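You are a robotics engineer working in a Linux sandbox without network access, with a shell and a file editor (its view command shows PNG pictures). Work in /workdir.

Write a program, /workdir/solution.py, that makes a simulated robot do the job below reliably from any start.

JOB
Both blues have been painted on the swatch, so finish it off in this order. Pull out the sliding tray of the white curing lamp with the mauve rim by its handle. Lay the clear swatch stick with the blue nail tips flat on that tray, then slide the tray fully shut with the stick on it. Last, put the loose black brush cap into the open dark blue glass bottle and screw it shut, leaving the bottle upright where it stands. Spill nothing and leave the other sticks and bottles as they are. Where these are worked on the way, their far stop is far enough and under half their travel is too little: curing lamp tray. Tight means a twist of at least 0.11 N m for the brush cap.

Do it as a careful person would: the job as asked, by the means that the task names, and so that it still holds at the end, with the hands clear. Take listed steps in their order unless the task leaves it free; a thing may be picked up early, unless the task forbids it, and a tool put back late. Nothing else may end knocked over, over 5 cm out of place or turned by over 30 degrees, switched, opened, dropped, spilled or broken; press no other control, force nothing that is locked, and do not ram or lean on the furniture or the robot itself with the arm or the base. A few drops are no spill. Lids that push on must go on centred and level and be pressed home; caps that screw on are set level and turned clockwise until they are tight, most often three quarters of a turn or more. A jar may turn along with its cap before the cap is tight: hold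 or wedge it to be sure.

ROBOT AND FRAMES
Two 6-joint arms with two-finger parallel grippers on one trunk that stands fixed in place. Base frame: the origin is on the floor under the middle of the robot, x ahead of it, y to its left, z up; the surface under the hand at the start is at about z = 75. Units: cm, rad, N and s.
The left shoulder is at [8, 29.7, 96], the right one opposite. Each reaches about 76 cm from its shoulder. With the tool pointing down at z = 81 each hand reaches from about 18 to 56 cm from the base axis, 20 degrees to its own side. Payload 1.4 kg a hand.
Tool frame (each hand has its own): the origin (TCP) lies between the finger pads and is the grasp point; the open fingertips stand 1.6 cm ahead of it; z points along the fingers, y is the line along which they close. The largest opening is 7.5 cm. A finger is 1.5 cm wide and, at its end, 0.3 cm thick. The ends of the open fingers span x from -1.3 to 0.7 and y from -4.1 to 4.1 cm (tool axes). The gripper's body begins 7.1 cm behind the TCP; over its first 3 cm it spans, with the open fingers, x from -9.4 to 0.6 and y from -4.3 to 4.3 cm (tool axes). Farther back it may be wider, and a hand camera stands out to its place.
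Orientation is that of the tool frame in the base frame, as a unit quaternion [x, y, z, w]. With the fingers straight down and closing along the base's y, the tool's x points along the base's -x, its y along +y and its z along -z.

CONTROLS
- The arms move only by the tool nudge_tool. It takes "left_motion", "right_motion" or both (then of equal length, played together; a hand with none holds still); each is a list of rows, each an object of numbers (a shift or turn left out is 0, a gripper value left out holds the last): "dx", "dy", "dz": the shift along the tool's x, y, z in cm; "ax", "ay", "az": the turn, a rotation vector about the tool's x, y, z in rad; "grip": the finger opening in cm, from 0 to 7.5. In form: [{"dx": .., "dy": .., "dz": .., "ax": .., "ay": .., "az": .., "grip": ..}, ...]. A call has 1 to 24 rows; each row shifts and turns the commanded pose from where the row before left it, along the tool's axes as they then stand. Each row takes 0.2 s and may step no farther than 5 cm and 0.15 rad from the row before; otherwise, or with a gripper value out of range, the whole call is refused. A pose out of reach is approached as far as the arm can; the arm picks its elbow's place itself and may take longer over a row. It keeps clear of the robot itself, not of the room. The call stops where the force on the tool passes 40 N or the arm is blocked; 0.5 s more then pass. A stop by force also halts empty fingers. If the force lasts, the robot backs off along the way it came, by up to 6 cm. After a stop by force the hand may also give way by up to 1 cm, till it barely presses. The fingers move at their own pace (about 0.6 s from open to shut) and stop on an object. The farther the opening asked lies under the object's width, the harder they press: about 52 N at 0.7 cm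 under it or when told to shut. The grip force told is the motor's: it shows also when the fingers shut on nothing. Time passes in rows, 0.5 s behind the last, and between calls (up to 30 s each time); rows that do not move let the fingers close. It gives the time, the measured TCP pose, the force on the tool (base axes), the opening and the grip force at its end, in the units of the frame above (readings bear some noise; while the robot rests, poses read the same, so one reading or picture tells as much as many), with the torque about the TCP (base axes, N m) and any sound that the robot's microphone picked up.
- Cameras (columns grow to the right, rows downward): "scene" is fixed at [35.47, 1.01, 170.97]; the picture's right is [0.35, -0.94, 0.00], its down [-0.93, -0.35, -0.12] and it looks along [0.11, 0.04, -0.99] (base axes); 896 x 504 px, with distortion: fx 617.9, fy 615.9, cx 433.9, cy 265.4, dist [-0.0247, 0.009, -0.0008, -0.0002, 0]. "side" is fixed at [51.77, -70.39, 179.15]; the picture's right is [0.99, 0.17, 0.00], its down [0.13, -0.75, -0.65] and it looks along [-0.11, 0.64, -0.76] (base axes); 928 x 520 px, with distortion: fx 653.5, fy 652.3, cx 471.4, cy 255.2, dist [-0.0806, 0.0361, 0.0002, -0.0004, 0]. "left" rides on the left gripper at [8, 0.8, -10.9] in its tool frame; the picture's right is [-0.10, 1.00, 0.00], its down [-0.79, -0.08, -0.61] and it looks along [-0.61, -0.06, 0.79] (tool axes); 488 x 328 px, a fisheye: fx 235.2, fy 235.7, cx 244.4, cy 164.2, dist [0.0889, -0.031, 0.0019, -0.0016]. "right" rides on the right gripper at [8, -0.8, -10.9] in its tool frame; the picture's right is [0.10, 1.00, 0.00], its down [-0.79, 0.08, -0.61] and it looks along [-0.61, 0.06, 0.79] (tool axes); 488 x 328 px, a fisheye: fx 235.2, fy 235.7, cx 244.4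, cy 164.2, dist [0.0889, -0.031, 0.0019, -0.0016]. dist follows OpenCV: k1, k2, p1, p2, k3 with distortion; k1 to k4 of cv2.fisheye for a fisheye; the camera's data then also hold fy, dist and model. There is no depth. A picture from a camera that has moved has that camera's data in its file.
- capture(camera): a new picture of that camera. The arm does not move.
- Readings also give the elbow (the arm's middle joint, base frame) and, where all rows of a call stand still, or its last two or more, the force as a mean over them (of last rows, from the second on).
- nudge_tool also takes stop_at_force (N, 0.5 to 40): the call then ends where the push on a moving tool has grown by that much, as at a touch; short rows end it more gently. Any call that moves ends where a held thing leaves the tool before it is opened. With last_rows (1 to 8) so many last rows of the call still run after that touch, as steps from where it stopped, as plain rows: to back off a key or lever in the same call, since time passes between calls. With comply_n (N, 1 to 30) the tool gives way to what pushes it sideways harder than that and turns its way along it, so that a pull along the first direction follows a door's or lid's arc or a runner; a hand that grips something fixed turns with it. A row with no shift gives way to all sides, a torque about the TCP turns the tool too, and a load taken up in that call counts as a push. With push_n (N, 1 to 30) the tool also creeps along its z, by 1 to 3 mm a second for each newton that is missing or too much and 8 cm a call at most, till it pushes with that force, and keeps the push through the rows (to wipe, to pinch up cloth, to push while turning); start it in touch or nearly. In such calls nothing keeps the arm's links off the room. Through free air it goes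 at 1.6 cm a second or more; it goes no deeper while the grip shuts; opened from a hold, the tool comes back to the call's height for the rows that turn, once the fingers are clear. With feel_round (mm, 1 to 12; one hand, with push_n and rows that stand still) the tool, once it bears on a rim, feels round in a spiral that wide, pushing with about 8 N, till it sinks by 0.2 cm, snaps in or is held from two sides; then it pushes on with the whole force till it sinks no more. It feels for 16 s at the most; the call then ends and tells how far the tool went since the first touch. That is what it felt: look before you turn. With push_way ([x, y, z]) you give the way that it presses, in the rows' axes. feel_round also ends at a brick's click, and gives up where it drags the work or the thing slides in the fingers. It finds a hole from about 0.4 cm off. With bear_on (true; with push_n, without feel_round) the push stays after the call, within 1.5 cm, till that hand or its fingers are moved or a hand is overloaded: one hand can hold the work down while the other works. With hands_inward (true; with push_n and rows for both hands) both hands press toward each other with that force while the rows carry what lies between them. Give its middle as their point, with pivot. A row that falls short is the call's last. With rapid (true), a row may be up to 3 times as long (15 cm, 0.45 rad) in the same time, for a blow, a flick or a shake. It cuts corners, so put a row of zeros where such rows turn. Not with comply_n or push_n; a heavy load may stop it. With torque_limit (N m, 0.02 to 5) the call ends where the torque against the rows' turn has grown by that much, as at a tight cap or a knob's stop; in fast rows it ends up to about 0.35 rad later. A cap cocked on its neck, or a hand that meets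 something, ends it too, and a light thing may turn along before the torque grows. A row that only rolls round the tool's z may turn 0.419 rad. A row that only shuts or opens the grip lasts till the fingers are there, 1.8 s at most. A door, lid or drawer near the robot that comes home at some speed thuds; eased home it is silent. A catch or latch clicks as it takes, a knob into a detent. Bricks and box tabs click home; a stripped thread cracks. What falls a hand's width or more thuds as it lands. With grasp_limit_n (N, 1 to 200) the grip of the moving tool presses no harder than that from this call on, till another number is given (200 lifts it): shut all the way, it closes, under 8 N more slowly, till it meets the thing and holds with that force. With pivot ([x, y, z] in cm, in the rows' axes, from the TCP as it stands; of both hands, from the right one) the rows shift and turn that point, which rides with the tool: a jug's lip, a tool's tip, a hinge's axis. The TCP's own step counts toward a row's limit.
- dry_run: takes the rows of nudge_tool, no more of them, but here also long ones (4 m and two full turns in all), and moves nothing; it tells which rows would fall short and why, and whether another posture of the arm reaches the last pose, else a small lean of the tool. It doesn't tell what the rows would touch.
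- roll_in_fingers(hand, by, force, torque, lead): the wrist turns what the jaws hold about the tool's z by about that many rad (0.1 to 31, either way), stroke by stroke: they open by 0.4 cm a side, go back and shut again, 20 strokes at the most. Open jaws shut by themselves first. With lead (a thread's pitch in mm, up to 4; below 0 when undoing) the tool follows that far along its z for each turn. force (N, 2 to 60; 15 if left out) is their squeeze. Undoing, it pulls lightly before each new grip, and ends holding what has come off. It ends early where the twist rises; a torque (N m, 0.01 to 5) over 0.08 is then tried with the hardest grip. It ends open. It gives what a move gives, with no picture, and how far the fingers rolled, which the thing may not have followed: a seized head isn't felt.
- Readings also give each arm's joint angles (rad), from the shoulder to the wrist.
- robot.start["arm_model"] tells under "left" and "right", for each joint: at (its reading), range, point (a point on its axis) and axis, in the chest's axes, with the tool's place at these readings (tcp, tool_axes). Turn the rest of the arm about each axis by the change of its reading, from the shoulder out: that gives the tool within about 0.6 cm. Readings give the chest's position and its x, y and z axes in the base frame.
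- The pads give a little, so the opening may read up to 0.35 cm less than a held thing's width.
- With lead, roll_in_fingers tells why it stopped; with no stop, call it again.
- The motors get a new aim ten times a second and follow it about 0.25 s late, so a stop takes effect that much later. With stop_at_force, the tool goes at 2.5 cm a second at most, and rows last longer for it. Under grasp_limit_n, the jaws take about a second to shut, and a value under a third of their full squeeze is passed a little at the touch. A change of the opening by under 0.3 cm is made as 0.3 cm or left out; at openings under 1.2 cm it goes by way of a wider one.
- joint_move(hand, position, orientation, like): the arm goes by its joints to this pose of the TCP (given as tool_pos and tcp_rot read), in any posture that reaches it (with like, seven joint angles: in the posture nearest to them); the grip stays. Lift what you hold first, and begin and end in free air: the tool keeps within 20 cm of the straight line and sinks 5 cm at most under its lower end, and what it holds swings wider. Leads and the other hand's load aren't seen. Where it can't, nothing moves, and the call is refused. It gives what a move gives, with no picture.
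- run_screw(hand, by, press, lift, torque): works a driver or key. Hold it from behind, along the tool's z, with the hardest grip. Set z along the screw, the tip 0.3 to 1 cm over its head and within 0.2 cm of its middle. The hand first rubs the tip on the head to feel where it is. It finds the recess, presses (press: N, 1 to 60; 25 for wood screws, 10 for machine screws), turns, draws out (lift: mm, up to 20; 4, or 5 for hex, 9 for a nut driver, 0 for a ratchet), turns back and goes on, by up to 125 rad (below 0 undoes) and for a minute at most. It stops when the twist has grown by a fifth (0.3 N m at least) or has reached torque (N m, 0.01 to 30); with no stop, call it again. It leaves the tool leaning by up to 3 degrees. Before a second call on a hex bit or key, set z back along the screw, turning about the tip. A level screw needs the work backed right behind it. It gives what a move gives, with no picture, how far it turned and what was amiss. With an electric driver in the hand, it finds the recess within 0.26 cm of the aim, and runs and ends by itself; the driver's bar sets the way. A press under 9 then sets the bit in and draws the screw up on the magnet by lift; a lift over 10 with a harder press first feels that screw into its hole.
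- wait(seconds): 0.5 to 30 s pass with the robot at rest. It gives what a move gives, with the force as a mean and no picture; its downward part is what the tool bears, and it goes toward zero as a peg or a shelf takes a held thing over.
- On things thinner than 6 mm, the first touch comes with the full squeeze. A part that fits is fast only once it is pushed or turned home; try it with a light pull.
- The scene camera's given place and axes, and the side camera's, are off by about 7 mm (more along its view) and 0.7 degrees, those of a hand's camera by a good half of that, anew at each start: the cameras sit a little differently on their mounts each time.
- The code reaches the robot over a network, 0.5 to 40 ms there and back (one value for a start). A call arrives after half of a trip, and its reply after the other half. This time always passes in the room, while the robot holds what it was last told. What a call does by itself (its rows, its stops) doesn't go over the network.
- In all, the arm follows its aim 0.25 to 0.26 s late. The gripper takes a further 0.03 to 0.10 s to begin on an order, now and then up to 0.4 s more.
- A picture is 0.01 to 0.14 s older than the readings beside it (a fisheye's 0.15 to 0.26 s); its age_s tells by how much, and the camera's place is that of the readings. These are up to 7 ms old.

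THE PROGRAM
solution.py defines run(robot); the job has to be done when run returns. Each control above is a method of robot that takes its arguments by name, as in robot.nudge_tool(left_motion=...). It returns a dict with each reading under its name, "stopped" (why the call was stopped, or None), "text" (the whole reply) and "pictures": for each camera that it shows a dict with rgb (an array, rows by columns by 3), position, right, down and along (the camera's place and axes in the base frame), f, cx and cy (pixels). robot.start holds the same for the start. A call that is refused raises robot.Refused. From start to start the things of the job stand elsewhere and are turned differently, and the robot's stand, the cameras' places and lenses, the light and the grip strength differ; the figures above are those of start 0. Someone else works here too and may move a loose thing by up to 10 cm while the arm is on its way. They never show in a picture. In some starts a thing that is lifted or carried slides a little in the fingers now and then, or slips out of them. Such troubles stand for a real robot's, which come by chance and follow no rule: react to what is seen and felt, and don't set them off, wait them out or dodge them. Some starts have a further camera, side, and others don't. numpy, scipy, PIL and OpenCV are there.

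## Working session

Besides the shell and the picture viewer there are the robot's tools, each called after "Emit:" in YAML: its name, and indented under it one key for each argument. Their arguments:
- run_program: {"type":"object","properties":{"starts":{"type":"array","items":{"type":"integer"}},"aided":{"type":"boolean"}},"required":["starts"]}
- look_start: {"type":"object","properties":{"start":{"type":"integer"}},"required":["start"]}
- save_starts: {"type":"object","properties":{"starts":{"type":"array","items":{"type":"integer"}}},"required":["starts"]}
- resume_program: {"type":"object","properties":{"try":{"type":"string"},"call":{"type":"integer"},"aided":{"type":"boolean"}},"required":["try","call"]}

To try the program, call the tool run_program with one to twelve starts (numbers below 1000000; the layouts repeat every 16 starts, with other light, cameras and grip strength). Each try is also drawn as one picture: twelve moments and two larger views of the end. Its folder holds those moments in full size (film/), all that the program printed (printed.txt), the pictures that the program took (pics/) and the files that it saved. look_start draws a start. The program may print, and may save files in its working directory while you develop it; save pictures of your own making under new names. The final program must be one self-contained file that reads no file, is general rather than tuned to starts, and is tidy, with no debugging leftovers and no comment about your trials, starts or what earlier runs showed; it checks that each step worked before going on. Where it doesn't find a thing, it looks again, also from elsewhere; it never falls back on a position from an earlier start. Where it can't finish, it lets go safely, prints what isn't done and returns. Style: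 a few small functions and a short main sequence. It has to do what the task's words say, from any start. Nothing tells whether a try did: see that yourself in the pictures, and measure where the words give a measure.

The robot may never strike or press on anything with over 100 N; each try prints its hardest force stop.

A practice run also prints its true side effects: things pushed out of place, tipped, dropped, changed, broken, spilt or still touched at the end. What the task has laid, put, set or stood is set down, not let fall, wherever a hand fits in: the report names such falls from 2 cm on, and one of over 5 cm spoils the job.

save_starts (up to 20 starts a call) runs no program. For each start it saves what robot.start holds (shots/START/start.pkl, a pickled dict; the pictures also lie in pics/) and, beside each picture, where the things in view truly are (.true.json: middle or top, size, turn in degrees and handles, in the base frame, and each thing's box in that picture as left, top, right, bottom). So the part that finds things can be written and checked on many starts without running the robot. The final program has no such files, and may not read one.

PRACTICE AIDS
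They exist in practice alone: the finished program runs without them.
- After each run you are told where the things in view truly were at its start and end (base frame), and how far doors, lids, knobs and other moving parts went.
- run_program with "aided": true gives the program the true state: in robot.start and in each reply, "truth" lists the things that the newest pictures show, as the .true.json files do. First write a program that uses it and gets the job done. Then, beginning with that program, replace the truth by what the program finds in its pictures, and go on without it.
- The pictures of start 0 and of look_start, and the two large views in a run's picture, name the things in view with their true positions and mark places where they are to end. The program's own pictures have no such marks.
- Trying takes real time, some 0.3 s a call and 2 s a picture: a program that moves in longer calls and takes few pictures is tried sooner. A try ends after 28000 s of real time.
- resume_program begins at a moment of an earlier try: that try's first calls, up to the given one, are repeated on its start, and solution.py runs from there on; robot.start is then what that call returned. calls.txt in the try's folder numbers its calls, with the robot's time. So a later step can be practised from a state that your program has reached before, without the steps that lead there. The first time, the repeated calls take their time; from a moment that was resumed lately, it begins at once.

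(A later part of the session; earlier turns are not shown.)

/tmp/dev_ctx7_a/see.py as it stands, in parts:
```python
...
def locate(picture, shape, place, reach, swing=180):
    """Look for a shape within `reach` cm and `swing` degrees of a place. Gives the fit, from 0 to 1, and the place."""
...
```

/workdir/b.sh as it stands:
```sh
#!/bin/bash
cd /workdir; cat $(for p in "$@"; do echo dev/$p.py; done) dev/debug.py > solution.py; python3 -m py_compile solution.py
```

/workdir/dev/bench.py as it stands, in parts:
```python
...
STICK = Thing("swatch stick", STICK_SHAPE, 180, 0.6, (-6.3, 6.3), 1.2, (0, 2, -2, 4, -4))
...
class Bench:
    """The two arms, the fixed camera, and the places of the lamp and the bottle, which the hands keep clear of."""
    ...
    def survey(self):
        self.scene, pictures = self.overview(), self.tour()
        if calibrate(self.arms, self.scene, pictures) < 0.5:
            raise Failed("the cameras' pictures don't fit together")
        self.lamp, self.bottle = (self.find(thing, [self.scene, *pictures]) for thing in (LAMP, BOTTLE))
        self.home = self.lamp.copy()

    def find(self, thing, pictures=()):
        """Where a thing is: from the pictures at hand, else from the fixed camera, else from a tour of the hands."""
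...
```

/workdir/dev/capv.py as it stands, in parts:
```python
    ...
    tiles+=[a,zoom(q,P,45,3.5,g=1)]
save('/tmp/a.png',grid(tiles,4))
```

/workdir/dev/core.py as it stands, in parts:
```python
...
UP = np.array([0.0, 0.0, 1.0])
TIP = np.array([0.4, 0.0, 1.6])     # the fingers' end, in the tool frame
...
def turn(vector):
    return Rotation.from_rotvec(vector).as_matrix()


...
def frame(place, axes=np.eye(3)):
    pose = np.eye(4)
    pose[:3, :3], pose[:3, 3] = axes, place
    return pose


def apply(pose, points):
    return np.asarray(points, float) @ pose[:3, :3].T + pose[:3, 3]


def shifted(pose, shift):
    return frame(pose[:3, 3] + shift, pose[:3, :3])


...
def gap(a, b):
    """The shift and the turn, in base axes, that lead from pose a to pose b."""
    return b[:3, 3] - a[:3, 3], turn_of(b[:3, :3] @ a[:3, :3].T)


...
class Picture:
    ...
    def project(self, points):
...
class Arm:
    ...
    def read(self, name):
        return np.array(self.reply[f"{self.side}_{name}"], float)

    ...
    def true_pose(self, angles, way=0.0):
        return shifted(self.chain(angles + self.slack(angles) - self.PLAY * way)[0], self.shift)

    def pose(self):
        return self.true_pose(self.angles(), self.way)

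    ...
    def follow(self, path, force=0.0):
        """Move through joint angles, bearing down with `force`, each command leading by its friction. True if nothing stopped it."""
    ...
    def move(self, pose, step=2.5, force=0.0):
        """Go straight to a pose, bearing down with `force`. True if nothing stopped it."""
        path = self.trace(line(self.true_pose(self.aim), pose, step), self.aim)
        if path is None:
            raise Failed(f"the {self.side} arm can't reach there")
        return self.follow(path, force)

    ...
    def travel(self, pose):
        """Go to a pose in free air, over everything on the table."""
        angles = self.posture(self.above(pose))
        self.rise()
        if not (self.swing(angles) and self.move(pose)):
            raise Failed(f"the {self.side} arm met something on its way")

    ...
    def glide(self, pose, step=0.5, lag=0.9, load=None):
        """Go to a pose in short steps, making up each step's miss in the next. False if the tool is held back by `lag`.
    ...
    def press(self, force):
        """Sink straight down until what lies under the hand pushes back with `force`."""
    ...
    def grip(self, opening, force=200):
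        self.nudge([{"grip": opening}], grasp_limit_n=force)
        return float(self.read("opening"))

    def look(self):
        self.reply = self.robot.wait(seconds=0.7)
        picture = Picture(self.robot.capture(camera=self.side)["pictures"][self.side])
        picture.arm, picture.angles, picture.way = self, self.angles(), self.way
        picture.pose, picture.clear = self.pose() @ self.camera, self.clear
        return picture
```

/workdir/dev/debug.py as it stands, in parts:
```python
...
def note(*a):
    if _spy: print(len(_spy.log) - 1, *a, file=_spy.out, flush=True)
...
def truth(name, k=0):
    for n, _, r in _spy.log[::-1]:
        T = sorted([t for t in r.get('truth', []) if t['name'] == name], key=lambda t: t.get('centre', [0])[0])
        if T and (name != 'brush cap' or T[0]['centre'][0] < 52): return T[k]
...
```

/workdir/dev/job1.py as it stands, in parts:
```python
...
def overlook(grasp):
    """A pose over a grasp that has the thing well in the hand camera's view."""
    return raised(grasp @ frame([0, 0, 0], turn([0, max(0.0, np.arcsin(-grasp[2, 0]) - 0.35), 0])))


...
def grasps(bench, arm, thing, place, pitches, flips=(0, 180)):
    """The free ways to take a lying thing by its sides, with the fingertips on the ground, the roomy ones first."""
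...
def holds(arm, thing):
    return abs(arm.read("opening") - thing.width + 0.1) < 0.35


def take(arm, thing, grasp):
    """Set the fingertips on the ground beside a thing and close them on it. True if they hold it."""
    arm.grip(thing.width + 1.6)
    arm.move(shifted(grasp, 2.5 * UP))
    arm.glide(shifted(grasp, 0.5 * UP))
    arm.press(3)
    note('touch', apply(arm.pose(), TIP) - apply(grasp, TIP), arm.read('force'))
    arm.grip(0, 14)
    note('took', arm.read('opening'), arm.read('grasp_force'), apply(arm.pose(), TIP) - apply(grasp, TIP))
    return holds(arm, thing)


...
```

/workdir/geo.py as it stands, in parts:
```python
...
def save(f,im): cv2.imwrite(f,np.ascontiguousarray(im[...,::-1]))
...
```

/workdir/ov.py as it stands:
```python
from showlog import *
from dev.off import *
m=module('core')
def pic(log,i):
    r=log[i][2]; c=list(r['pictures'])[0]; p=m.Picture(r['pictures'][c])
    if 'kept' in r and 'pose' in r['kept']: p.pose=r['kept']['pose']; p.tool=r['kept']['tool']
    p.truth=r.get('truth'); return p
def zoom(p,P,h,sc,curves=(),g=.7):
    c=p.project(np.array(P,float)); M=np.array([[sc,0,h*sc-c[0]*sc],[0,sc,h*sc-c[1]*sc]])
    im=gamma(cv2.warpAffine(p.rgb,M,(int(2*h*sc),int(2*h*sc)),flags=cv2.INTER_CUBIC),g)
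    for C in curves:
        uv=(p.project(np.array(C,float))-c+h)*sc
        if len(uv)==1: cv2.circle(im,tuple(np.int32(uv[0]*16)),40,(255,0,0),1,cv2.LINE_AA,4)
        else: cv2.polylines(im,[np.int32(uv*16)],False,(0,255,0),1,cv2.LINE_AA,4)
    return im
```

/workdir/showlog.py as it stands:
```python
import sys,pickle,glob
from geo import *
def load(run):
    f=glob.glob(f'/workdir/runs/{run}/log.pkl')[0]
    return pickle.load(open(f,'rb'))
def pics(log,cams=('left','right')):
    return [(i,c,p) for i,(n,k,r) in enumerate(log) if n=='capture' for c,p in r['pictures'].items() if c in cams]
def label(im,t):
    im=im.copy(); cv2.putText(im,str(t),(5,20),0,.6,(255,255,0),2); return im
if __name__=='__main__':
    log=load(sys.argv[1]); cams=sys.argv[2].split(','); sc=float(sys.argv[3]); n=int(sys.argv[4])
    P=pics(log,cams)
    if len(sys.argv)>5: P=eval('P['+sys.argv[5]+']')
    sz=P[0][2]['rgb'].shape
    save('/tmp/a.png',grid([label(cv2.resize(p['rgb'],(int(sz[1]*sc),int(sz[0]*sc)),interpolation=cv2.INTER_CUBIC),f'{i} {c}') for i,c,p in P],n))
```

Emit:
run_program:
  starts: [49,55]
  aided: true

```text
start 49: the program ran to its end; ended at 927 s after 730 calls; force stops 0; side effects: none; picture: runs/033_start49/film.png
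truly, at the start (base frame, cm): curing lamp tray middle [70.7, 4.5, 76.2], slid to 0.0 (shut 0.0, open 12.5); blue swatch stick middle [30.8, 6.5, 75.2], turned -102.0 degrees; curing lamp bed top [72.0, 4.5, 76.2], turned -90.0 degrees; blue polish bottle middle [32.0, -10.4, 77.6], turned -91.0 degrees; brush cap middle [41.7, -20.2, 75.9], turned -90.0 degrees; practice tip stick middle [51.3, 30.3, 75.2], turned -90.0 degrees; yellow swatch stick middle [59.5, -12.4, 75.3], turned 179.0 degrees; practice tip stick middle [54.4, 30.2, 75.2], turned -92.0 degrees; practice tip stick middle [57.5, 29.0, 75.2], turned -89.0 degrees; thirty second button middle [67.5, 8.1, 84.3], slid to -0.0 (shut 0.0, open 0.2); brush cap middle [57.8, -32.4, 76.0], turned -47.0 degrees; sixty second button middle [67.5, 4.5, 84.3], slid to -0.0 (shut 0.0, open 0.2); ninety-nine second button middle [67.5, 0.9, 84.3], slid to -0.0 (shut 0.0, open 0.2); green swatch stick middle [58.1, -36.3, 75.3], turned -177.0 degrees; dryer fan middle [67.6, 27.5, 83.2], turned to -0.0 degrees (shut 0.0, open 360.0); nail dryer middle [68.0, 27.5, 79.9], turned -90.0 degrees
truly, at the end (base frame, cm): curing lamp tray middle [70.7, 4.5, 76.2], slid to 0.0 (shut 0.0, open 12.5); blue swatch stick middle [29.2, 3.4, 75.2], turned -109.0 degrees; curing lamp bed top [72.0, 4.5, 76.2], turned -90.0 degrees; blue polish bottle middle [32.0, -10.4, 77.6], turned -91.0 degrees; brush cap middle [41.7, -20.2, 75.9], turned -90.0 degrees; yellow swatch stick middle [59.5, -12.4, 75.3], turned 179.0 degrees; practice tip stick middle [51.3, 30.3, 75.2], turned -90.0 degrees; brush cap middle [57.8, -32.4, 76.0], turned -47.0 degrees; pink swatch stick middle [57.8, -47.2, 75.3], turned -179.0 degrees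; green swatch stick middle [58.1, -36.3, 75.3], turned -177.0 degrees; ninety-nine second button middle [67.5, 0.9, 84.3], slid to -0.0 (shut 0.0, open 0.2); sixty second button middle [67.5, 4.5, 84.3], slid to -0.0 (shut 0.0, open 0.2); orange swatch stick middle [58.1, -50.3, 75.3], turned 178.0 degrees; practice tip stick middle [54.4, 30.2, 75.2], turned -92.0 degrees; thirty second button middle [67.5, 8.1, 84.3], slid to -0.0 (shut 0.0, open 0.2); purple swatch stick middle [57.5, -53.5, 75.3], turned -178.0 degrees
truly, parts that move: curing lamp tray slides from 0 (shut) to 125 (open) mm: 0 at the start, 0 to 0 on the way, 0 at the end; thirty second button slides from 0 (shut) to 2 (open) mm: -0 at the start, -0 to -0 on the way, -0 at the end; sixty second button slides from 0 (shut) to 2 (open) mm: -0 at the start, -0 to -0 on the way, -0 at the end; ninety-nine second button slides from 0 (shut) to 2 (open) mm: -0 at the start, -0 to -0 on the way, -0 at the end; dryer fan turns from 0 (shut) to 360 (open) degrees: -0 at the start, -0 to -0 on the way, -0 at the end; dryer switch turns from -12 (shut) to 12 (open) degrees: -12 at the start, -12 to -12 on the way, -12 at the end

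start 55: the program ran to its end; ended at 892 s after 727 calls; force stops 0; side effects: none; picture: runs/033_start55/film.png
truly, at the start (base frame, cm): curing lamp tray middle [70.7, 9.5, 76.2], slid to 0.0 (shut 0.0, open 12.5); blue swatch stick middle [38.2, 20.4, 75.2], turned -88.0 degrees; curing lamp bed top [72.0, 9.5, 76.2], turned -90.0 degrees; blue polish bottle middle [36.6, -9.5, 77.6], turned 46.0 degrees; brush cap middle [41.7, -15.2, 75.9], turned -90.0 degrees; yellow swatch stick middle [59.5, -7.4, 75.3], turned 179.0 degrees; brush cap middle [57.8, -27.4, 76.0], turned -47.0 degrees; green swatch stick middle [58.1, -31.3, 75.3], turned -177.0 degrees; practice tip stick middle [51.3, 35.3, 75.2], turned -90.0 degrees; practice tip stick middle [54.4, 35.2, 75.2], turned -92.0 degrees; practice tip stick middle [57.5, 34.0, 75.2], turned -89.0 degrees; blue gel bottle middle [65.4, -28.9, 77.7], turned -4.0 degrees; thirty second button middle [67.5, 13.1, 84.3], slid to -0.0 (shut 0.0, open 0.2); ninety-nine second button middle [67.5, 5.9, 84.3], slid to -0.0 (shut 0.0, open 0.2); sixty second button middle [67.5, 9.5, 84.3], slid to -0.0 (shut 0.0, open 0.2); flowered work mat middle [65.8, -28.0, 75.1], turned -90.0 degrees
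truly, at the end (base frame, cm): curing lamp tray middle [70.7, 9.5, 76.2], slid to 0.0 (shut 0.0, open 12.5); blue swatch stick middle [38.4, 18.5, 75.2], turned -89.0 degrees; curing lamp bed top [72.0, 9.5, 76.2], turned -90.0 degrees; blue polish bottle middle [36.6, -9.5, 77.6], turned 46.0 degrees; practice tip stick middle [51.3, 35.3, 75.2], turned -90.0 degrees; practice tip stick middle [54.4, 35.2, 75.2], turned -92.0 degrees; practice tip stick middle [57.5, 34.0, 75.2], turned -89.0 degrees; thirty second button middle [67.5, 13.1, 84.3], slid to -0.0 (shut 0.0, open 0.2); sixty second button middle [67.5, 9.5, 84.3], slid to -0.0 (shut 0.0, open 0.2); ninety-nine second button middle [67.5, 5.9, 84.3], slid to -0.0 (shut 0.0, open 0.2); dryer fan middle [67.6, 32.5, 83.2], turned to -0.0 degrees (shut 0.0, open 360.0); yellow swatch stick middle [59.5, -7.4, 75.3], turned 179.0 degrees; nail dryer middle [68.0, 32.5, 79.9], turned -90.0 degrees; brush cap middle [41.7, -15.2, 75.9], turned -90.0 degrees; dryer switch middle [72.4, 26.7, 76.8], turned to -12.0 degrees (shut -12.0, open 12.0); gel curing lamp middle [73.0, 9.5, 79.6], turned -90.0 degrees
truly, parts that move: curing lamp tray slides from 0 (shut) to 125 (open) mm: 0 at the start, 0 to 0 on the way, 0 at the end; thirty second button slides from 0 (shut) to 2 (open) mm: -0 at the start, -0 to -0 on the way, -0 at the end; ninety-nine second button slides from 0 (shut) to 2 (open) mm: -0 at the start, -0 to -0 on the way, -0 at the end; sixty second button slides from 0 (shut) to 2 (open) mm: -0 at the start, -0 to -0 on the way, -0 at the end; dryer fan turns from 0 (shut) to 360 (open) degrees: -0 at the start, -0 to -0 on the way, -0 at the end; dryer switch turns from -12 (shut) to 12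 (open) degrees: -12 at the start, -12 to -12 on the way, -12 at the end
```

```bash
cd /workdir && paste <(grep RES runs/033_start49/notes.txt | cut -d' ' -f3-) <(grep RES runs/033_start55/notes.txt | cut -d' ' -f6-) | column -t -s$'\t'
```

```text
bash: column: command not found
```

```bash
cd /workdir && paste <(grep RES runs/033_start49/notes.txt | cut -d' ' -f3-) <(grep RES runs/033_start55/notes.txt | cut -d' ' -f6-)
```

```text
0 14 35 OK 1.05 9.2 dz -0.02 1.05 9.6	OK 1.03 12.8 dz -0.03 1.03 13.0
0 14 20 OK 0.99 29.7 dz -0.01 0.99 29.5	OK 1.05 10.3 dz -0.03 1.05 9.8
0 14 5 OK 1.02 15.9 dz -0.04 1.02 16.5	OK 1.03 14.5 dz -0.02 1.03 14.2
0 14 0 lift 0.99 14.7 dz -0.03 0.0 0.0	lift 0.97 29.6 dz 0.01 0.0 24.9
0 14 -10 OK 0.99 19.0 dz -0.03 0.99 18.1	OK 0.97 24.4 dz -0.00 0.97 24.1
0 14 -22 OK 0.96 21.7 dz -0.01 0.96 21.0	OK 0.97 24.3 dz -0.03 0.97 24.3
0 14 -33 OK 0.96 24.3 dz -0.01 0.96 23.7	OK 0.97 21.6 dz 0.00 0.97 21.7
0 5 35 OK 1.02 18.9 dz 0.00 1.02 19.1	OK 0.97 41.4 dz 0.01 1.03 9.7
0 5 20 OK 1.05 7.8 dz -0.02 1.05 8.3	OK 1.06 7.3 dz -0.03 1.06 7.2
0 5 5 OK 1.05 7.9 dz 0.00 1.05 7.8	OK 1.06 6.8 dz 0.01 1.06 6.6
0 5 0 OK 0.99 25.1 dz -0.03 0.99 25.0	closed 1.48 3.0 dz -0.03 1.48 3.0
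0 5 -10 OK 0.96 23.1 dz -0.01 0.96 23.8	OK 0.97 25.9 dz 0.03 0.97 26.0
0 5 -22 OK 1.02 7.4 dz -0.04 1.02 7.3	OK 1.03 7.0 dz -0.02 1.03 6.7
0 5 -33 OK 0.93 45.7 dz -0.00 1.02 7.8	OK 1.03 6.5 dz 0.00 1.03 6.4
1 14 35 closed 0.06 0.2 dz 0.08 0.06 0.2	closed 0.0 44.4 dz 0.41 0.0 44.4
1 14 20 lift 0.9 27.0 dz -0.02 0.0 25.6	closed 0.0 17.5 dz 0.34 0.0 17.5
1 14 5 lift 0.84 23.6 dz 0.08 0.0 21.7	lift 0.94 20.8 dz 0.03 0.0 10.8
1 14 0 OK 1.05 14.2 dz 0.01 1.05 14.0	OK 1.03 24.2 dz -0.05 1.03 23.3
1 14 -10 closed 0.0 0.1 dz 0.43 0.0 0.1	OK 1.0 22.4 dz -0.01 1.0 22.3
1 14 -22 closed 0.0 5.2 dz 0.31 0.0 5.2	OK 1.0 24.9 dz -0.04 1.0 24.7
1 14 -33 OK 0.9 12.5 dz 0.01 0.9 13.8	OK 0.94 16.5 dz 0.03 0.94 17.0
1 5 35 closed 0.0 2.9 dz 0.07 0.0 2.9	closed 0.0 26.1 dz 0.07 0.0 26.1
1 5 20 closed 0.0 0.3 dz 0.36 0.0 0.3	lift 0.81 7.6 dz 0.08 0.0 1.8
1 5 5 closed 0.0 44.3 dz 0.42 0.0 44.3	lift 0.99 8.1 dz -0.00 0.0 44.4
1 5 0 OK 1.08 8.0 dz 0.00 1.08 7.5	OK 1.02 41.2 dz -0.01 1.08 6.7
1 5 -10 OK 1.05 6.7 dz -0.02 1.05 7.5	lift 1.0 40.9 dz -0.02 0.0 44.8
1 5 -22 OK 1.02 22.2 dz -0.04 1.02 22.7	OK 1.08 5.3 dz -0.03 1.08 5.8
1 5 -33 OK 0.84 44.2 dz -0.00 0.96 8.0	OK 0.89 26.2 dz 0.01 0.89 26.6
```

```bash
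cd /workdir && python3 - <<'EOF'
import sys,re; sys.path.insert(0,'/workdir')
from ov import *
tiles=[]
for run in ('033_start49','033_start55'):
    log=load(run); I=[i for i,(n,k,r) in enumerate(log) if 'pose' in r.get('kept',{}) and i>60]
    for i in (I[0],I[3],I[6]):
        p=pic(log,i); t=[t for t in p.truth if t['name']=='blue swatch stick'][0]
        S=m.frame(t['centre'],m.turn([0,0,np.radians(t['yaw'])]))
        X,Y=np.meshgrid(np.arange(-7.5,7.5,.0125),np.arange(-1.2,1.2,.0125))
        im=cv2.remap(p.rgb,p.project(m.apply(S,np.dstack([X,Y,0*X]))).astype(np.float32),None,cv2.INTER_CUBIC).astype(float)
        im=np.uint8(np.clip((im-np.median(im,axis=(0,1)))*2.5+140,0,255))
        for x in range(-6,7): cv2.putText(im,str(x),(int((x+7.5)*80)-5,15),0,.5,(255,255,0),1)
        tiles.append(im)
print(t)
save('/tmp/a.png',np.vstack(tiles))
EOF
```

```text
{'name': 'blue swatch stick', 'centre': [38.2, 20.9, 75.2], 'size': [12.6, 1.2, 0.4], 'yaw': -85.0, 'tilt': 0, 'foot_top_z': [75.0, 75.4]}
```

View /tmp/a.png

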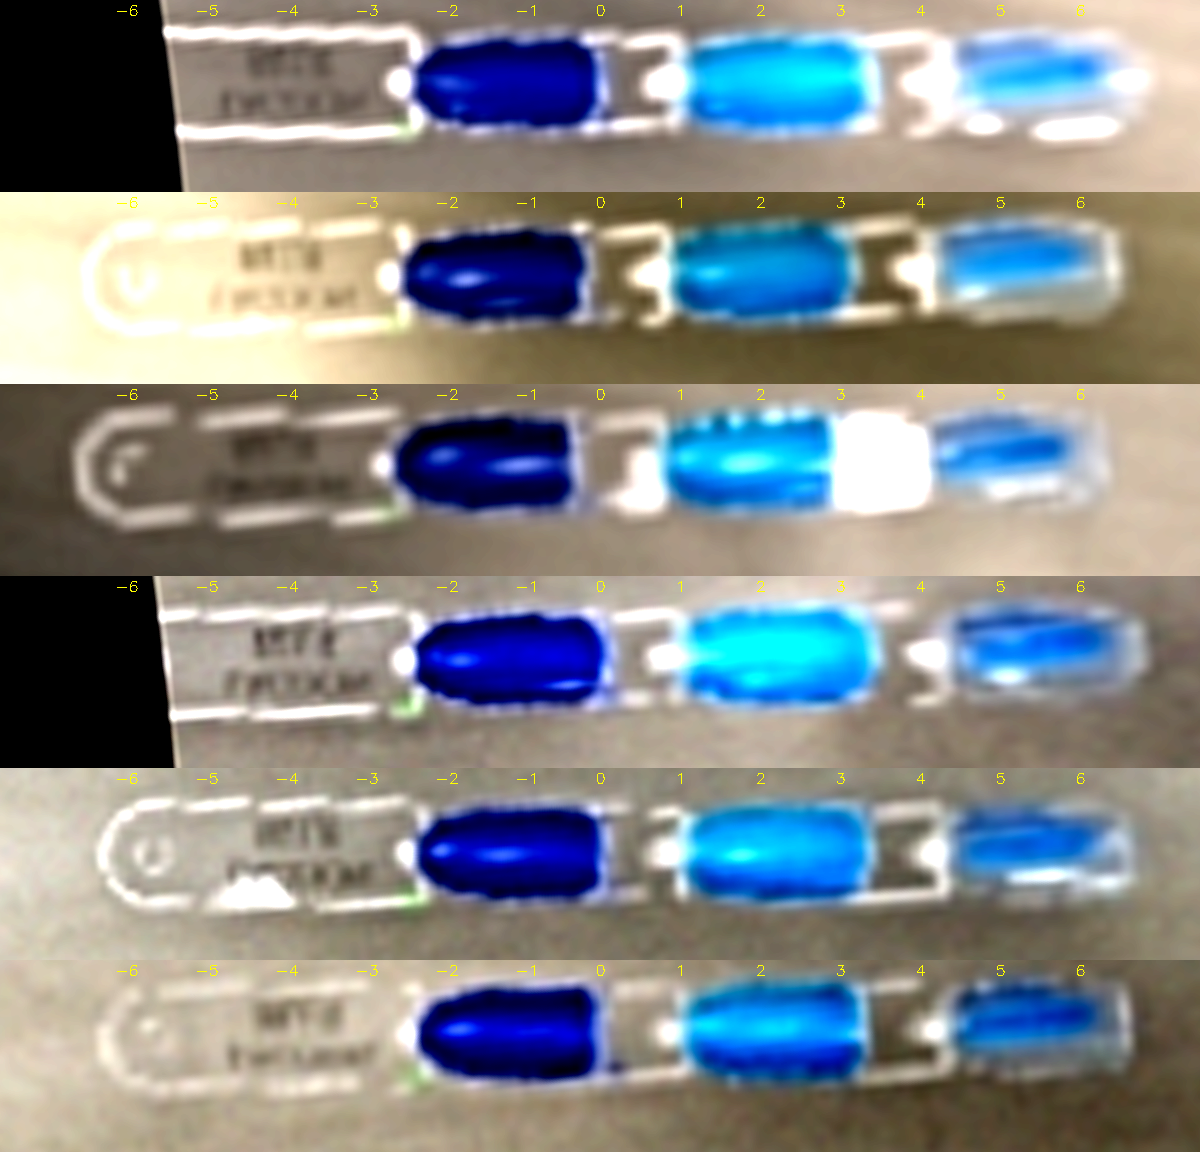

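```bash
cd /workdir && cat > dev/e14.py <<'EOF'

def run(robot):
    b=Bench(robot); b.survey(); a=b.left
    place=b.find(STICK)
    for pitch in (35,20,-10,5):
      for along in (-5,-4,-3.2,-2,-1.2,-0.4,0.5,2.1,3.7):
        g=None
        for flip in (0,180):
            if g is None: g=next(grasps(b,a,STICK._replace(grips=(along+.4*np.sign(pitch)*(1-flip/90),)),place,(pitch,),(flip,)),None); fl=flip
        if g is None: note('RES',pitch,along,'none'); continue
        a.grip(2.8); a.move(shifted(g,2.5*UP)) if np.linalg.norm(gap(a.pose(),g)[0])<8 else a.travel(shifted(g,2.5*UP))
        a.glide(shifted(g,0.5*UP)); a.press(3); z0=apply(a.pose(),TIP)[2]; p0=a.pose()
        o=a.grip(0,9); f=a.read('grasp_force'); dz=apply(a.pose(),TIP)[2]-z0
        res='closed'; tilt=''
        if holds(a,STICK):
            res='lift'
            if a.move(shifted(g,3*UP),1.2) and holds(a,STICK):
                res='swing'
                if a.move(shifted(g,3*UP+[0,6,0]),1.2) and a.move(shifted(g,3*UP),1.2) and holds(a,STICK):
                    res='OK'; robot.capture(camera='left'); t=truth('blue swatch stick'); tilt='t%d'%t['tilt']
        note('RES',pitch,along,fl,res,o,int(f),tilt)
        if res=='OK': a.glide(shifted(g,.4*UP)); a.press(1)
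        a.grip(2.8); a.move(shifted(a.true_pose(a.aim),3*UP)); a.grip(7.5); a.travel(overlook(g))
        s,place=locate(a.look(),STICK.shape,place,11)
        if s<.6: place=b.find(STICK)
EOF
./b.sh core calib see bench job1 job2 e14
```

```text
(no output)
```

Emit:
run_program:
  starts: [49,44,43]
  aided: true

```text
start 49: the program ran to its end; ended at 1175 s after 1000 calls; force stops 1, the hardest at 40 N; side effects: swatch blue doesn't lie flat; picture: runs/034_start49/film.png
truly, at the start (base frame, cm): curing lamp tray middle [70.7, 4.5, 76.2], slid to 0.0 (shut 0.0, open 12.5); blue swatch stick middle [30.8, 6.5, 75.2], turned -102.0 degrees; curing lamp bed top [72.0, 4.5, 76.2], turned -90.0 degrees; blue polish bottle middle [32.0, -10.4, 77.6], turned -91.0 degrees; brush cap middle [41.7, -20.2, 75.9], turned -90.0 degrees; practice tip stick middle [51.3, 30.3, 75.2], turned -90.0 degrees; yellow swatch stick middle [59.5, -12.4, 75.3], turned 179.0 degrees; practice tip stick middle [54.4, 30.2, 75.2], turned -92.0 degrees; practice tip stick middle [57.5, 29.0, 75.2], turned -89.0 degrees; thirty second button middle [67.5, 8.1, 84.3], slid to -0.0 (shut 0.0, open 0.2); brush cap middle [57.8, -32.4, 76.0], turned -47.0 degrees; sixty second button middle [67.5, 4.5, 84.3], slid to -0.0 (shut 0.0, open 0.2); ninety-nine second button middle [67.5, 0.9, 84.3], slid to -0.0 (shut 0.0, open 0.2); green swatch stick middle [58.1, -36.3, 75.3], turned -177.0 degrees; dryer fan middle [67.6, 27.5, 83.2], turned to -0.0 degrees (shut 0.0, open 360.0); nail dryer middle [68.0, 27.5, 79.9], turned -90.0 degrees
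truly, at the end (base frame, cm): curing lamp tray middle [70.7, 4.5, 76.2], slid to 0.0 (shut 0.0, open 12.5); blue swatch stick middle [34.9, 2.7, 75.2], turned -94.0 degrees; curing lamp bed top [72.0, 4.5, 76.2], turned -90.0 degrees; blue polish bottle middle [32.0, -10.4, 77.6], turned -91.0 degrees; brush cap middle [41.7, -20.2, 75.9], turned -90.0 degrees; practice tip stick middle [51.3, 30.3, 75.2], turned -90.0 degrees; brush cap middle [57.8, -32.4, 76.0], turned -47.0 degrees; practice tip stick middle [54.4, 30.2, 75.2], turned -92.0 degrees; pink swatch stick middle [57.8, -47.2, 75.3], turned -179.0 degrees; green swatch stick middle [58.1, -36.3, 75.3], turned -177.0 degrees; orange swatch stick middle [58.1, -50.3, 75.3], turned 178.0 degrees; purple swatch stick middle [57.5, -53.5, 75.3], turned -178.0 degrees; practice tip stick middle [57.5, 29.0, 75.2], turned -89.0 degrees; lint-free wipe middle [55.6, -61.6, 75.0], its own corners [[52.2, -58.7, 75.0], [52.8, -64.9, 75.0], [59.0, -64.5, 75.0], [58.4, -58.3, 75.0]], 100% lying open; spray bottle middle [61.6, 67.0, 100.5], turned -160.0 degrees; brush cap middle [68.1, -39.6, 79.3], turned -117.0 degrees
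truly, parts that move: curing lamp tray slides from 0 (shut) to 125 (open) mm: 0 at the start, 0 to 0 on the way, 0 at the end; thirty second button slides from 0 (shut) to 2 (open) mm: -0 at the start, -0 to -0 on the way, -0 at the end; sixty second button slides from 0 (shut) to 2 (open) mm: -0 at the start, -0 to -0 on the way, -0 at the end; ninety-nine second button slides from 0 (shut) to 2 (open) mm: -0 at the start, -0 to -0 on the way, -0 at the end; dryer fan turns from 0 (shut) to 360 (open) degrees: -0 at the start, -0 to -0 on the way, -0 at the end; dryer switch turns from -12 (shut) to 12 (open) degrees: -12 at the start, -12 to -12 on the way, -12 at the end
Traceback (most recent call last):
  File "solution.py", line 1221, in run
    try: _run(_spy)
         ~~~~^^^^^^
  File "solution.py", line 1175, in run
    if s<.6: place=b.find(STICK)
                   ~~~~~~^^^^^^^
  File "solution.py", line 693, in find
    raise Failed(f"the {thing.name} can't be found")
<run_path>.Failed: the swatch stick can't be found

start 44: the program ran to its end; ended at 895 s after 758 calls; force stops 0; side effects: none; picture: runs/034_start44/film.png
truly, at the start (base frame, cm): curing lamp tray middle [70.7, 9.5, 76.2], slid to 0.0 (shut 0.0, open 12.5); blue swatch stick middle [46.4, 11.6, 75.2], turned 104.0 degrees; curing lamp bed top [72.0, 9.5, 76.2], turned -90.0 degrees; blue polish bottle middle [35.9, -4.1, 77.6], turned -83.0 degrees; brush cap middle [41.7, -15.2, 75.9], turned -90.0 degrees; practice tip stick middle [51.3, 35.3, 75.2], turned -90.0 degrees; practice tip stick middle [54.4, 35.2, 75.2], turned -92.0 degrees; practice tip stick middle [57.5, 34.0, 75.2], turned -89.0 degrees; thirty second button middle [67.5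, 13.1, 84.3], slid to -0.0 (shut 0.0, open 0.2); sixty second button middle [67.5, 9.5, 84.3], slid to -0.0 (shut 0.0, open 0.2); ninety-nine second button middle [67.5, 5.9, 84.3], slid to -0.0 (shut 0.0, open 0.2); dryer fan middle [67.6, 32.5, 83.2], turned to -0.0 degrees (shut 0.0, open 360.0); nail dryer middle [68.0, 32.5, 79.9], turned -90.0 degrees; yellow swatch stick middle [59.5, -7.4, 75.3], turned 179.0 degrees; dryer switch middle [72.4, 26.7, 76.8], turned to -12.0 degrees (shut -12.0, open 12.0); gel curing lamp middle [73.0, 9.5, 79.6], turned -90.0 degrees
truly, at the end (base frame, cm): curing lamp tray middle [70.7, 9.5, 76.2], slid to 0.0 (shut 0.0, open 12.5); blue swatch stick middle [49.2, 14.4, 75.2], turned 104.0 degrees; curing lamp bed top [72.0, 9.5, 76.2], turned -90.0 degrees; blue polish bottle middle [35.9, -4.1, 77.6], turned -83.0 degrees; thirty second button middle [67.5, 13.1, 84.3], slid to -0.0 (shut 0.0, open 0.2); sixty second button middle [67.5, 9.5, 84.3], slid to -0.0 (shut 0.0, open 0.2); practice tip stick middle [51.3, 35.3, 75.2], turned -90.0 degrees; practice tip stick middle [54.4, 35.2, 75.2], turned -92.0 degrees; practice tip stick middle [57.5, 34.0, 75.2], turned -89.0 degrees; ninety-nine second button middle [67.5, 5.9, 84.3], slid to -0.0 (shut 0.0, open 0.2); dryer fan middle [67.6, 32.5, 83.2], turned to -0.0 degrees (shut 0.0, open 360.0); nail dryer middle [68.0, 32.5, 79.9], turned -90.0 degrees; gel curing lamp middle [73.0, 9.5, 79.6], turned -90.0 degrees; dryer switch middle [72.4, 26.7, 76.8], turned to -12.0 degrees (shut -12.0, open 12.0); yellow swatch stick middle [59.5, -7.4, 75.3], turned 179.0 degrees; brush cap middle [41.7, -15.2, 75.9], turned -90.0 degrees
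truly, parts that move: curing lamp tray slides from 0 (shut) to 125 (open) mm: 0 at the start, 0 to 0 on the way, 0 at the end; thirty second button slides from 0 (shut) to 2 (open) mm: -0 at the start, -0 to -0 on the way, -0 at the end; sixty second button slides from 0 (shut) to 2 (open) mm: -0 at the start, -0 to -0 on the way, -0 at the end; ninety-nine second button slides from 0 (shut) to 2 (open) mm: -0 at the start, -0 to -0 on the way, -0 at the end; dryer fan turns from 0 (shut) to 360 (open) degrees: -0 at the start, -0 to -0 on the way, -0 at the end; dryer switch turns from -12 (shut) to 12 (open) degrees: -12 at the start, -12 to -12 on the way, -12 at the end

start 43: the program ran to its end; ended at 936 s after 804 calls; force stops 0; side effects: none; picture: runs/034_start43/film.png
truly, at the start (base frame, cm): curing lamp tray middle [65.7, 4.5, 76.2], slid to 0.0 (shut 0.0, open 12.5); blue swatch stick middle [38.9, 11.0, 75.2], turned 16.0 degrees; curing lamp bed top [67.0, 4.5, 76.2], turned -90.0 degrees; blue polish bottle middle [30.9, -24.7, 77.6], turned -100.0 degrees; brush cap middle [36.7, -20.2, 75.9], turned -90.0 degrees; practice tip stick middle [46.3, 30.3, 75.2], turned -90.0 degrees; brush cap middle [52.8, -32.4, 76.0], turned -47.0 degrees; thirty second button middle [62.5, 8.1, 84.3], slid to -0.0 (shut 0.0, open 0.2); practice tip stick middle [49.4, 30.2, 75.2], turned -92.0 degrees; sixty second button middle [62.5, 4.5, 84.3], slid to -0.0 (shut 0.0, open 0.2); ninety-nine second button middle [62.5, 0.9, 84.3], slid to -0.0 (shut 0.0, open 0.2); practice tip stick middle [52.5, 29.0, 75.2], turned -89.0 degrees; green swatch stick middle [53.1, -36.3, 75.3], turned -177.0 degrees; yellow swatch stick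 middle [54.5, -12.4, 75.3], turned 179.0 degrees; dryer fan middle [62.6, 27.5, 83.2], turned to -0.0 degrees (shut 0.0, open 360.0); blue gel bottle middle [60.4, -33.9, 77.7], turned -4.0 degrees
truly, at the end (base frame, cm): curing lamp tray middle [65.7, 4.5, 76.2], slid to 0.0 (shut 0.0, open 12.5); blue swatch stick middle [41.2, 9.2, 75.2], turned 14.0 degrees; curing lamp bed top [67.0, 4.5, 76.2], turned -90.0 degrees; blue polish bottle middle [30.9, -24.7, 77.6], turned -100.0 degrees; thirty second button middle [62.5, 8.1, 84.3], slid to -0.0 (shut 0.0, open 0.2); sixty second button middle [62.5, 4.5, 84.3], slid to -0.0 (shut 0.0, open 0.2); ninety-nine second button middle [62.5, 0.9, 84.3], slid to -0.0 (shut 0.0, open 0.2); practice tip stick middle [46.3, 30.3, 75.2], turned -90.0 degrees; practice tip stick middle [52.5, 29.0, 75.2], turned -89.0 degrees; practice tip stick middle [49.4, 30.2, 75.2], turned -92.0 degrees; dryer fan middle [62.6, 27.5, 83.2], turned to -0.0 degrees (shut 0.0, open 360.0); gel curing lamp middle [68.0, 4.5, 79.6], turned -90.0 degrees; nail dryer middle [63.0, 27.5, 79.9], turned -90.0 degrees; yellow swatch stick middle [54.5, -12.4, 75.3], turned 179.0 degrees; dryer switch middle [67.4, 21.7, 76.8], turned to -12.0 degrees (shut -12.0, open 12.0); brush cap middle [36.7, -20.2, 75.9], turned -90.0 degrees
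truly, parts that move: curing lamp tray slides from 0 (shut) to 125 (open) mm: 0 at the start, 0 to 0 on the way, 0 at the end; thirty second button slides from 0 (shut) to 2 (open) mm: -0 at the start, -0 to -0 on the way, -0 at the end; sixty second button slides from 0 (shut) to 2 (open) mm: -0 at the start, -0 to -0 on the way, -0 at the end; ninety-nine second button slides from 0 (shut) to 2 (open) mm: -0 at the start, -0 to -0 on the way, -0 at the end; dryer fan turns from 0 (shut) to 360 (open) degrees: -0 at the start, -0 to -0 on the way, -0 at the end; dryer switch turns from -12 (shut) to 12 (open) degrees: -12 at the start, -12 to -12 on the way, -12 at the end
```

```bash
cd /workdir && paste -d'|' <(grep RES runs/034_start49/notes.txt | cut -d' ' -f3-) <(grep RES runs/034_start44/notes.txt | cut -d' ' -f5-) <(grep RES runs/034_start43/notes.txt | cut -d' ' -f5-); grep -B6 -A3 "40 N\|force" runs/034_start49/notes.txt | cut -c1-160 | tail -14
```

```text
35 -5 0 OK 1.17 12 t1|180 OK 1.15 10 t1|none
35 -4 0 OK 1.2 5 t1|180 OK 1.15 12 t1|none
35 -3.2 0 OK 1.2 5 t1|180 OK 1.18 5 t1|none
35 -2 0 closed 0.0 0 |180 closed 0.0 27 |none
35 -1.2 0 OK 1.02 24 t1|180 OK 1.08 7 t1|0 OK 1.04 10 t1
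35 -0.4 0 OK 0.99 12 t1|180 OK 1.02 6 t1|0 OK 0.99 22 t1
35 0.5 0 OK 1.05 6 t1|180 OK 0.96 27 t1|0 OK 1.01 8 t0
35 2.1 0 OK 1.05 10 t1|180 OK 1.02 27 t1|0 OK 1.03 19 t1
35 3.7 0 OK 1.02 7 t1|180 OK 0.96 25 t1|0 OK 0.99 23 t1
20 -5 0 OK 1.2 7 t1|180 lift 1.15 20 |none
20 -4 0 OK 1.17 12 t1|180 lift 1.18 7 |0 OK 1.18 10 t1
20 -3.2 0 OK 1.2 6 t1|180 lift 1.18 6 |0 OK 1.16 17 t1
20 -2 0 closed 0.75 9 |180 closed 0.0 3 |0 closed 0.0 21 
20 -1.2 0 OK 1.08 6 t1|180 OK 1.02 24 t1|0 lift 0.99 6 
20 -0.4 0 OK 1.05 5 t1|180 OK 0.99 12 t0|0 OK 1.01 19 t0
20 0.5 0 OK 0.96 45 t2|180 OK 0.96 28 t1|0 OK 0.99 16 t0
20 2.1 0 OK 1.05 7 t1|180 OK 1.02 25 t1|0 OK 1.03 16 t1
20 3.7 0 OK 1.02 8 t1|180 OK 0.99 21 t1|0 OK 0.99 20 t1
-10 -5 0 OK 1.17 10 t1|none|0 lift 1.14 17 
-10 -4 0 OK 1.14 18 t1|none|0 lift 1.2 5 
-10 -3.2 0 OK 1.2 6 t1|none|0 lift 1.18 10 
-10 -2 0 closed 0.0 23 |none|0 lift 1.14 17 
-10 -1.2 0 OK 1.02 24 t1|none|0 OK 1.06 9 t0
-10 -0.4 0 lift 0.96 43 |none|0 OK 1.01 19 t0
-10 0.5 0 OK 0.96 21 t1|none|0 OK 1.01 10 t0
-10 2.1 0 OK 1.02 22 t1|180 OK 1.02 25 t1|0 OK 1.03 16 t1
-10 3.7 none|180 lift 1.02 10 |0 lift 0.99 23 
5 -5 0 OK 1.17 8 t0|180 lift 1.15 11 |0 lift 1.18 10 
5 -4 0 OK 1.2 8 t1|180 lift 1.15 19 |0 lift 1.18 10 
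5 -3.2 0 OK 1.17 12 t0|180 lift 1.15 12 |0 OK 1.16 17 t1
5 -2 0 closed 0.0 18 |180 lift 1.15 19 |0 lift 0.87 7 
5 -1.2 0 OK 1.05 20 t1|180 OK 1.02 23 t1|0 closed 0.0 9 
5 -0.4 0 OK 1.05 8 t1|180 lift 0.96 26 |0 OK 1.04 10 t0
5 0.5 0 OK 1.02 12 t0|180 lift 0.99 13 |0 OK 1.01 11 t0
5 2.1 0 OK 1.05 10 t2|180 OK 1.05 6 t0|0 OK 1.03 21 t0
|180 lift 0.99 21 |0 lift 0.99 24 
983 KEY stops so far 1, the hardest at 40 N
984 KEY stops so far 1, the hardest at 40 N
986 KEY stops so far 1, the hardest at 40 N
987 KEY stops so far 1, the hardest at 40 N
989 KEY stops so far 1, the hardest at 40 N
990 KEY stops so far 1, the hardest at 40 N
992 KEY stops so far 1, the hardest at 40 N
993 KEY stops so far 1, the hardest at 40 N
994 KEY stops so far 1, the hardest at 40 N
996 KEY stops so far 1, the hardest at 40 N
997 KEY stops so far 1, the hardest at 40 N
999 KEY stops so far 1, the hardest at 40 N
1000 KEY stops so far 1, the hardest at 40 N
1000 find swatch stick (0.6, None)
```

```bash
cd /workdir && sed -i 's/if key not in _KNOWN and not key.startswith((.left.,.right.))/if key not in _KNOWN and not key.startswith(("left","right","stop"))/' dev/debug.py && grep -v "KEY\|glide" runs/034_start49/notes.txt | tail -8 | cut -c1-200; python3 - <<'EOF'
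import sys,re; sys.path.insert(0,'/workdir')
from ov import *
log=load('034_start49')
k=[i for i,(n,a,r) in enumerate(log) if r.get('stopped') and '40' in r['stopped'] or 'force' in (r.get('stopped') or '')]
print(k)
for i in range(k[0]-16,k[0]+6):
    n,a,r=log[i]
    t=[t for t in r.get('truth',[]) if t['name']=='blue swatch stick'] if n=='capture' else []
    print(i,n,{x:(len(y) if x.endswith('motion') else y) for x,y in a.items() if x!='push_way'},a.get('left_motion',[{}])[0].get('grip'),r.get('left_tool_pos'),r.get('left_force'),r.get('left_opening'),r.get('left_grasp_force'),(r.get('stopped') or '')[:60],[(x['centre'],x['tilt']) for x in t])
EOF
```

```text
832 RES 5 -2 0 closed 0.0 18 
853 RES 5 -1.2 0 OK 1.05 20 t1
881 RES 5 -0.4 0 OK 1.05 8 t1
909 RES 5 0.5 0 OK 1.02 12 t0
937 RES 5 2.1 0 OK 1.05 10 t2
952 find swatch stick (0.6, None)
957 find swatch stick (0.6, None)
1000 find swatch stick (0.6, None)
[629]
613 nudge_tool {'left_motion': 1, 'grasp_limit_n': 200} 2.8 [35.05, 7.5, 76.97] [2.0, -0.1, 3.8] 2.79 0.1  []
614 nudge_tool {'left_motion': 2} None [34.79, 7.64, 79.9] [4.2, -4.8, -2.5] 2.79 0.1  []
615 nudge_tool {'left_motion': 1, 'grasp_limit_n': 200} 7.5 [34.76, 7.63, 79.89] [0.6, 1.3, -1.5] 7.5 0.1  []
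616 nudge_tool {'left_motion': 4} None [34.67, 7.84, 88.43] [0.6, 0.2, -2.3] 7.5 0.0  []
617 nudge_tool {'left_motion': 1} None [34.51, 7.88, 88.52] [-2.4, 2.6, -0.7] 7.5 0.1  []
618 nudge_tool {'left_motion': 1} None [34.52, 7.87, 88.53] [0.6, 0.4, -1.2] 7.5 0.0  []
619 wait {'seconds': 0.7} None [34.52, 7.87, 88.54] [0.4, 0.0, -0.5] 7.5 0.1  []
620 capture {'camera': 'left'} None None None None None  [([33.7, 4.2, 75.2], 0)]
621 nudge_tool {'left_motion': 1, 'grasp_limit_n': 200} 2.8 [34.52, 7.87, 88.54] [-1.1, 0.5, -2.0] 2.76 0.1  []
622 nudge_tool {'left_motion': 1} None [34.43, 6.71, 88.37] [-2.3, 4.0, 0.0] 2.76 0.0  []
623 nudge_tool {'left_motion': 4} None [34.42, 6.52, 79.24] [0.1, 1.0, 2.3] 2.76 0.1  []
624 nudge_tool {'left_motion': 1} None [34.39, 6.6, 78.83] [-0.8, 2.3, 2.3] 2.76 0.0  []
625 nudge_tool {'left_motion': 1} None [34.48, 6.51, 78.34] [-1.5, 2.4, 1.6] 2.76 0.1  []
626 nudge_tool {'left_motion': 1} None [34.45, 6.6, 77.91] [-3.2, 4.2, 1.7] 2.76 0.0  []
627 nudge_tool {'left_motion': 1} None [34.52, 6.59, 77.43] [0.5, -1.7, 0.4] 2.76 0.1  []
628 nudge_tool {'left_motion': 9, 'push_n': 3} None [34.7, 6.38, 76.95] [-0.4, -0.1, 5.8] 2.76 0.2  []
629 nudge_tool {'left_motion': 1, 'grasp_limit_n': 9} 0 [34.46, 6.89, 77.14] [1.6, -3.2, -1.1] 0.0 23.0 stopped in row 1 (left hand): the force on the tool passed i []
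630 nudge_tool {'left_motion': 1, 'grasp_limit_n': 200} 2.8 [34.52, 6.75, 77.09] [0.8, -0.3, -0.6] 2.79 0.1  []
631 nudge_tool {'left_motion': 2} None [34.78, 6.41, 80.74] [-0.5, 2.0, -3.4] 2.79 0.1  []
632 nudge_tool {'left_motion': 1, 'grasp_limit_n': 200} 7.5 [34.83, 6.4, 80.77] [0.8, -0.4, -1.8] 7.5 0.0  []
633 nudge_tool {'left_motion': 4} None [34.64, 6.84, 89.14] [0.8, -1.3, -2.2] 7.5 0.0  []
634 nudge_tool {'left_motion': 1} None [34.68, 6.33, 89.05] [-0.6, 0.2, -1.7] 7.5 0.0  []
```

```bash
cd /workdir
cat > dev/e14.py <<'EOF'

def run(robot):
    b=Bench(robot); b.survey(); a=b.left
    place=b.find(STICK)
    held=lambda:a.read('grasp_force')>3 and a.read('opening')>.9
    for pitch in (35,20,5,-10,-22):
     for along in (-3.6,-0.35,0.4,2.8):
      for down in (0,4):
        g=None
        for flip in (0,180):
            if g is None: g=next(grasps(b,a,STICK._replace(grips=(along+.4*np.sign(pitch)*(1-flip/90),)),place,(pitch,),(flip,)),None); fl=flip
        if g is None: note('RES',pitch,along,down,'none'); continue
        a.grip(2.8); a.move(shifted(g,2.5*UP)) if np.linalg.norm(gap(a.pose(),g)[0])<8 else a.travel(shifted(g,2.5*UP))
        a.glide(shifted(g,0.5*UP)); a.press(3); z0=apply(a.pose(),TIP)[2]; p0=a.pose()
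        if down: a.follow([a.aim],down)
        o=a.grip(0.87+.13*(along<-3)); f=a.read('grasp_force'); dz=apply(a.pose(),TIP)[2]-z0
        res='closed'; tilt=''
        if held():
            res='lift'
            if a.move(shifted(g,3*UP),1.2) and held():
                res='swing'
                if a.move(shifted(g,3*UP+[0,6,0]),1.2) and a.move(shifted(g,3*UP),1.2) and held(): res='OK'
        note('RES',pitch,along,down,fl,res,o,int(f),'%.2f'%dz)
        if res=='OK': a.glide(shifted(g,.4*UP)); a.press(1)
        a.grip(2.8); a.move(shifted(a.true_pose(a.aim),3*UP)); a.grip(7.5); a.travel(overlook(g))
        s,place=locate(a.look(),STICK.shape,place,11)
        if s<.6: place=b.find(STICK)
EOF
./b.sh core calib see bench job1 job2 e14
```

```text
(no output)
```

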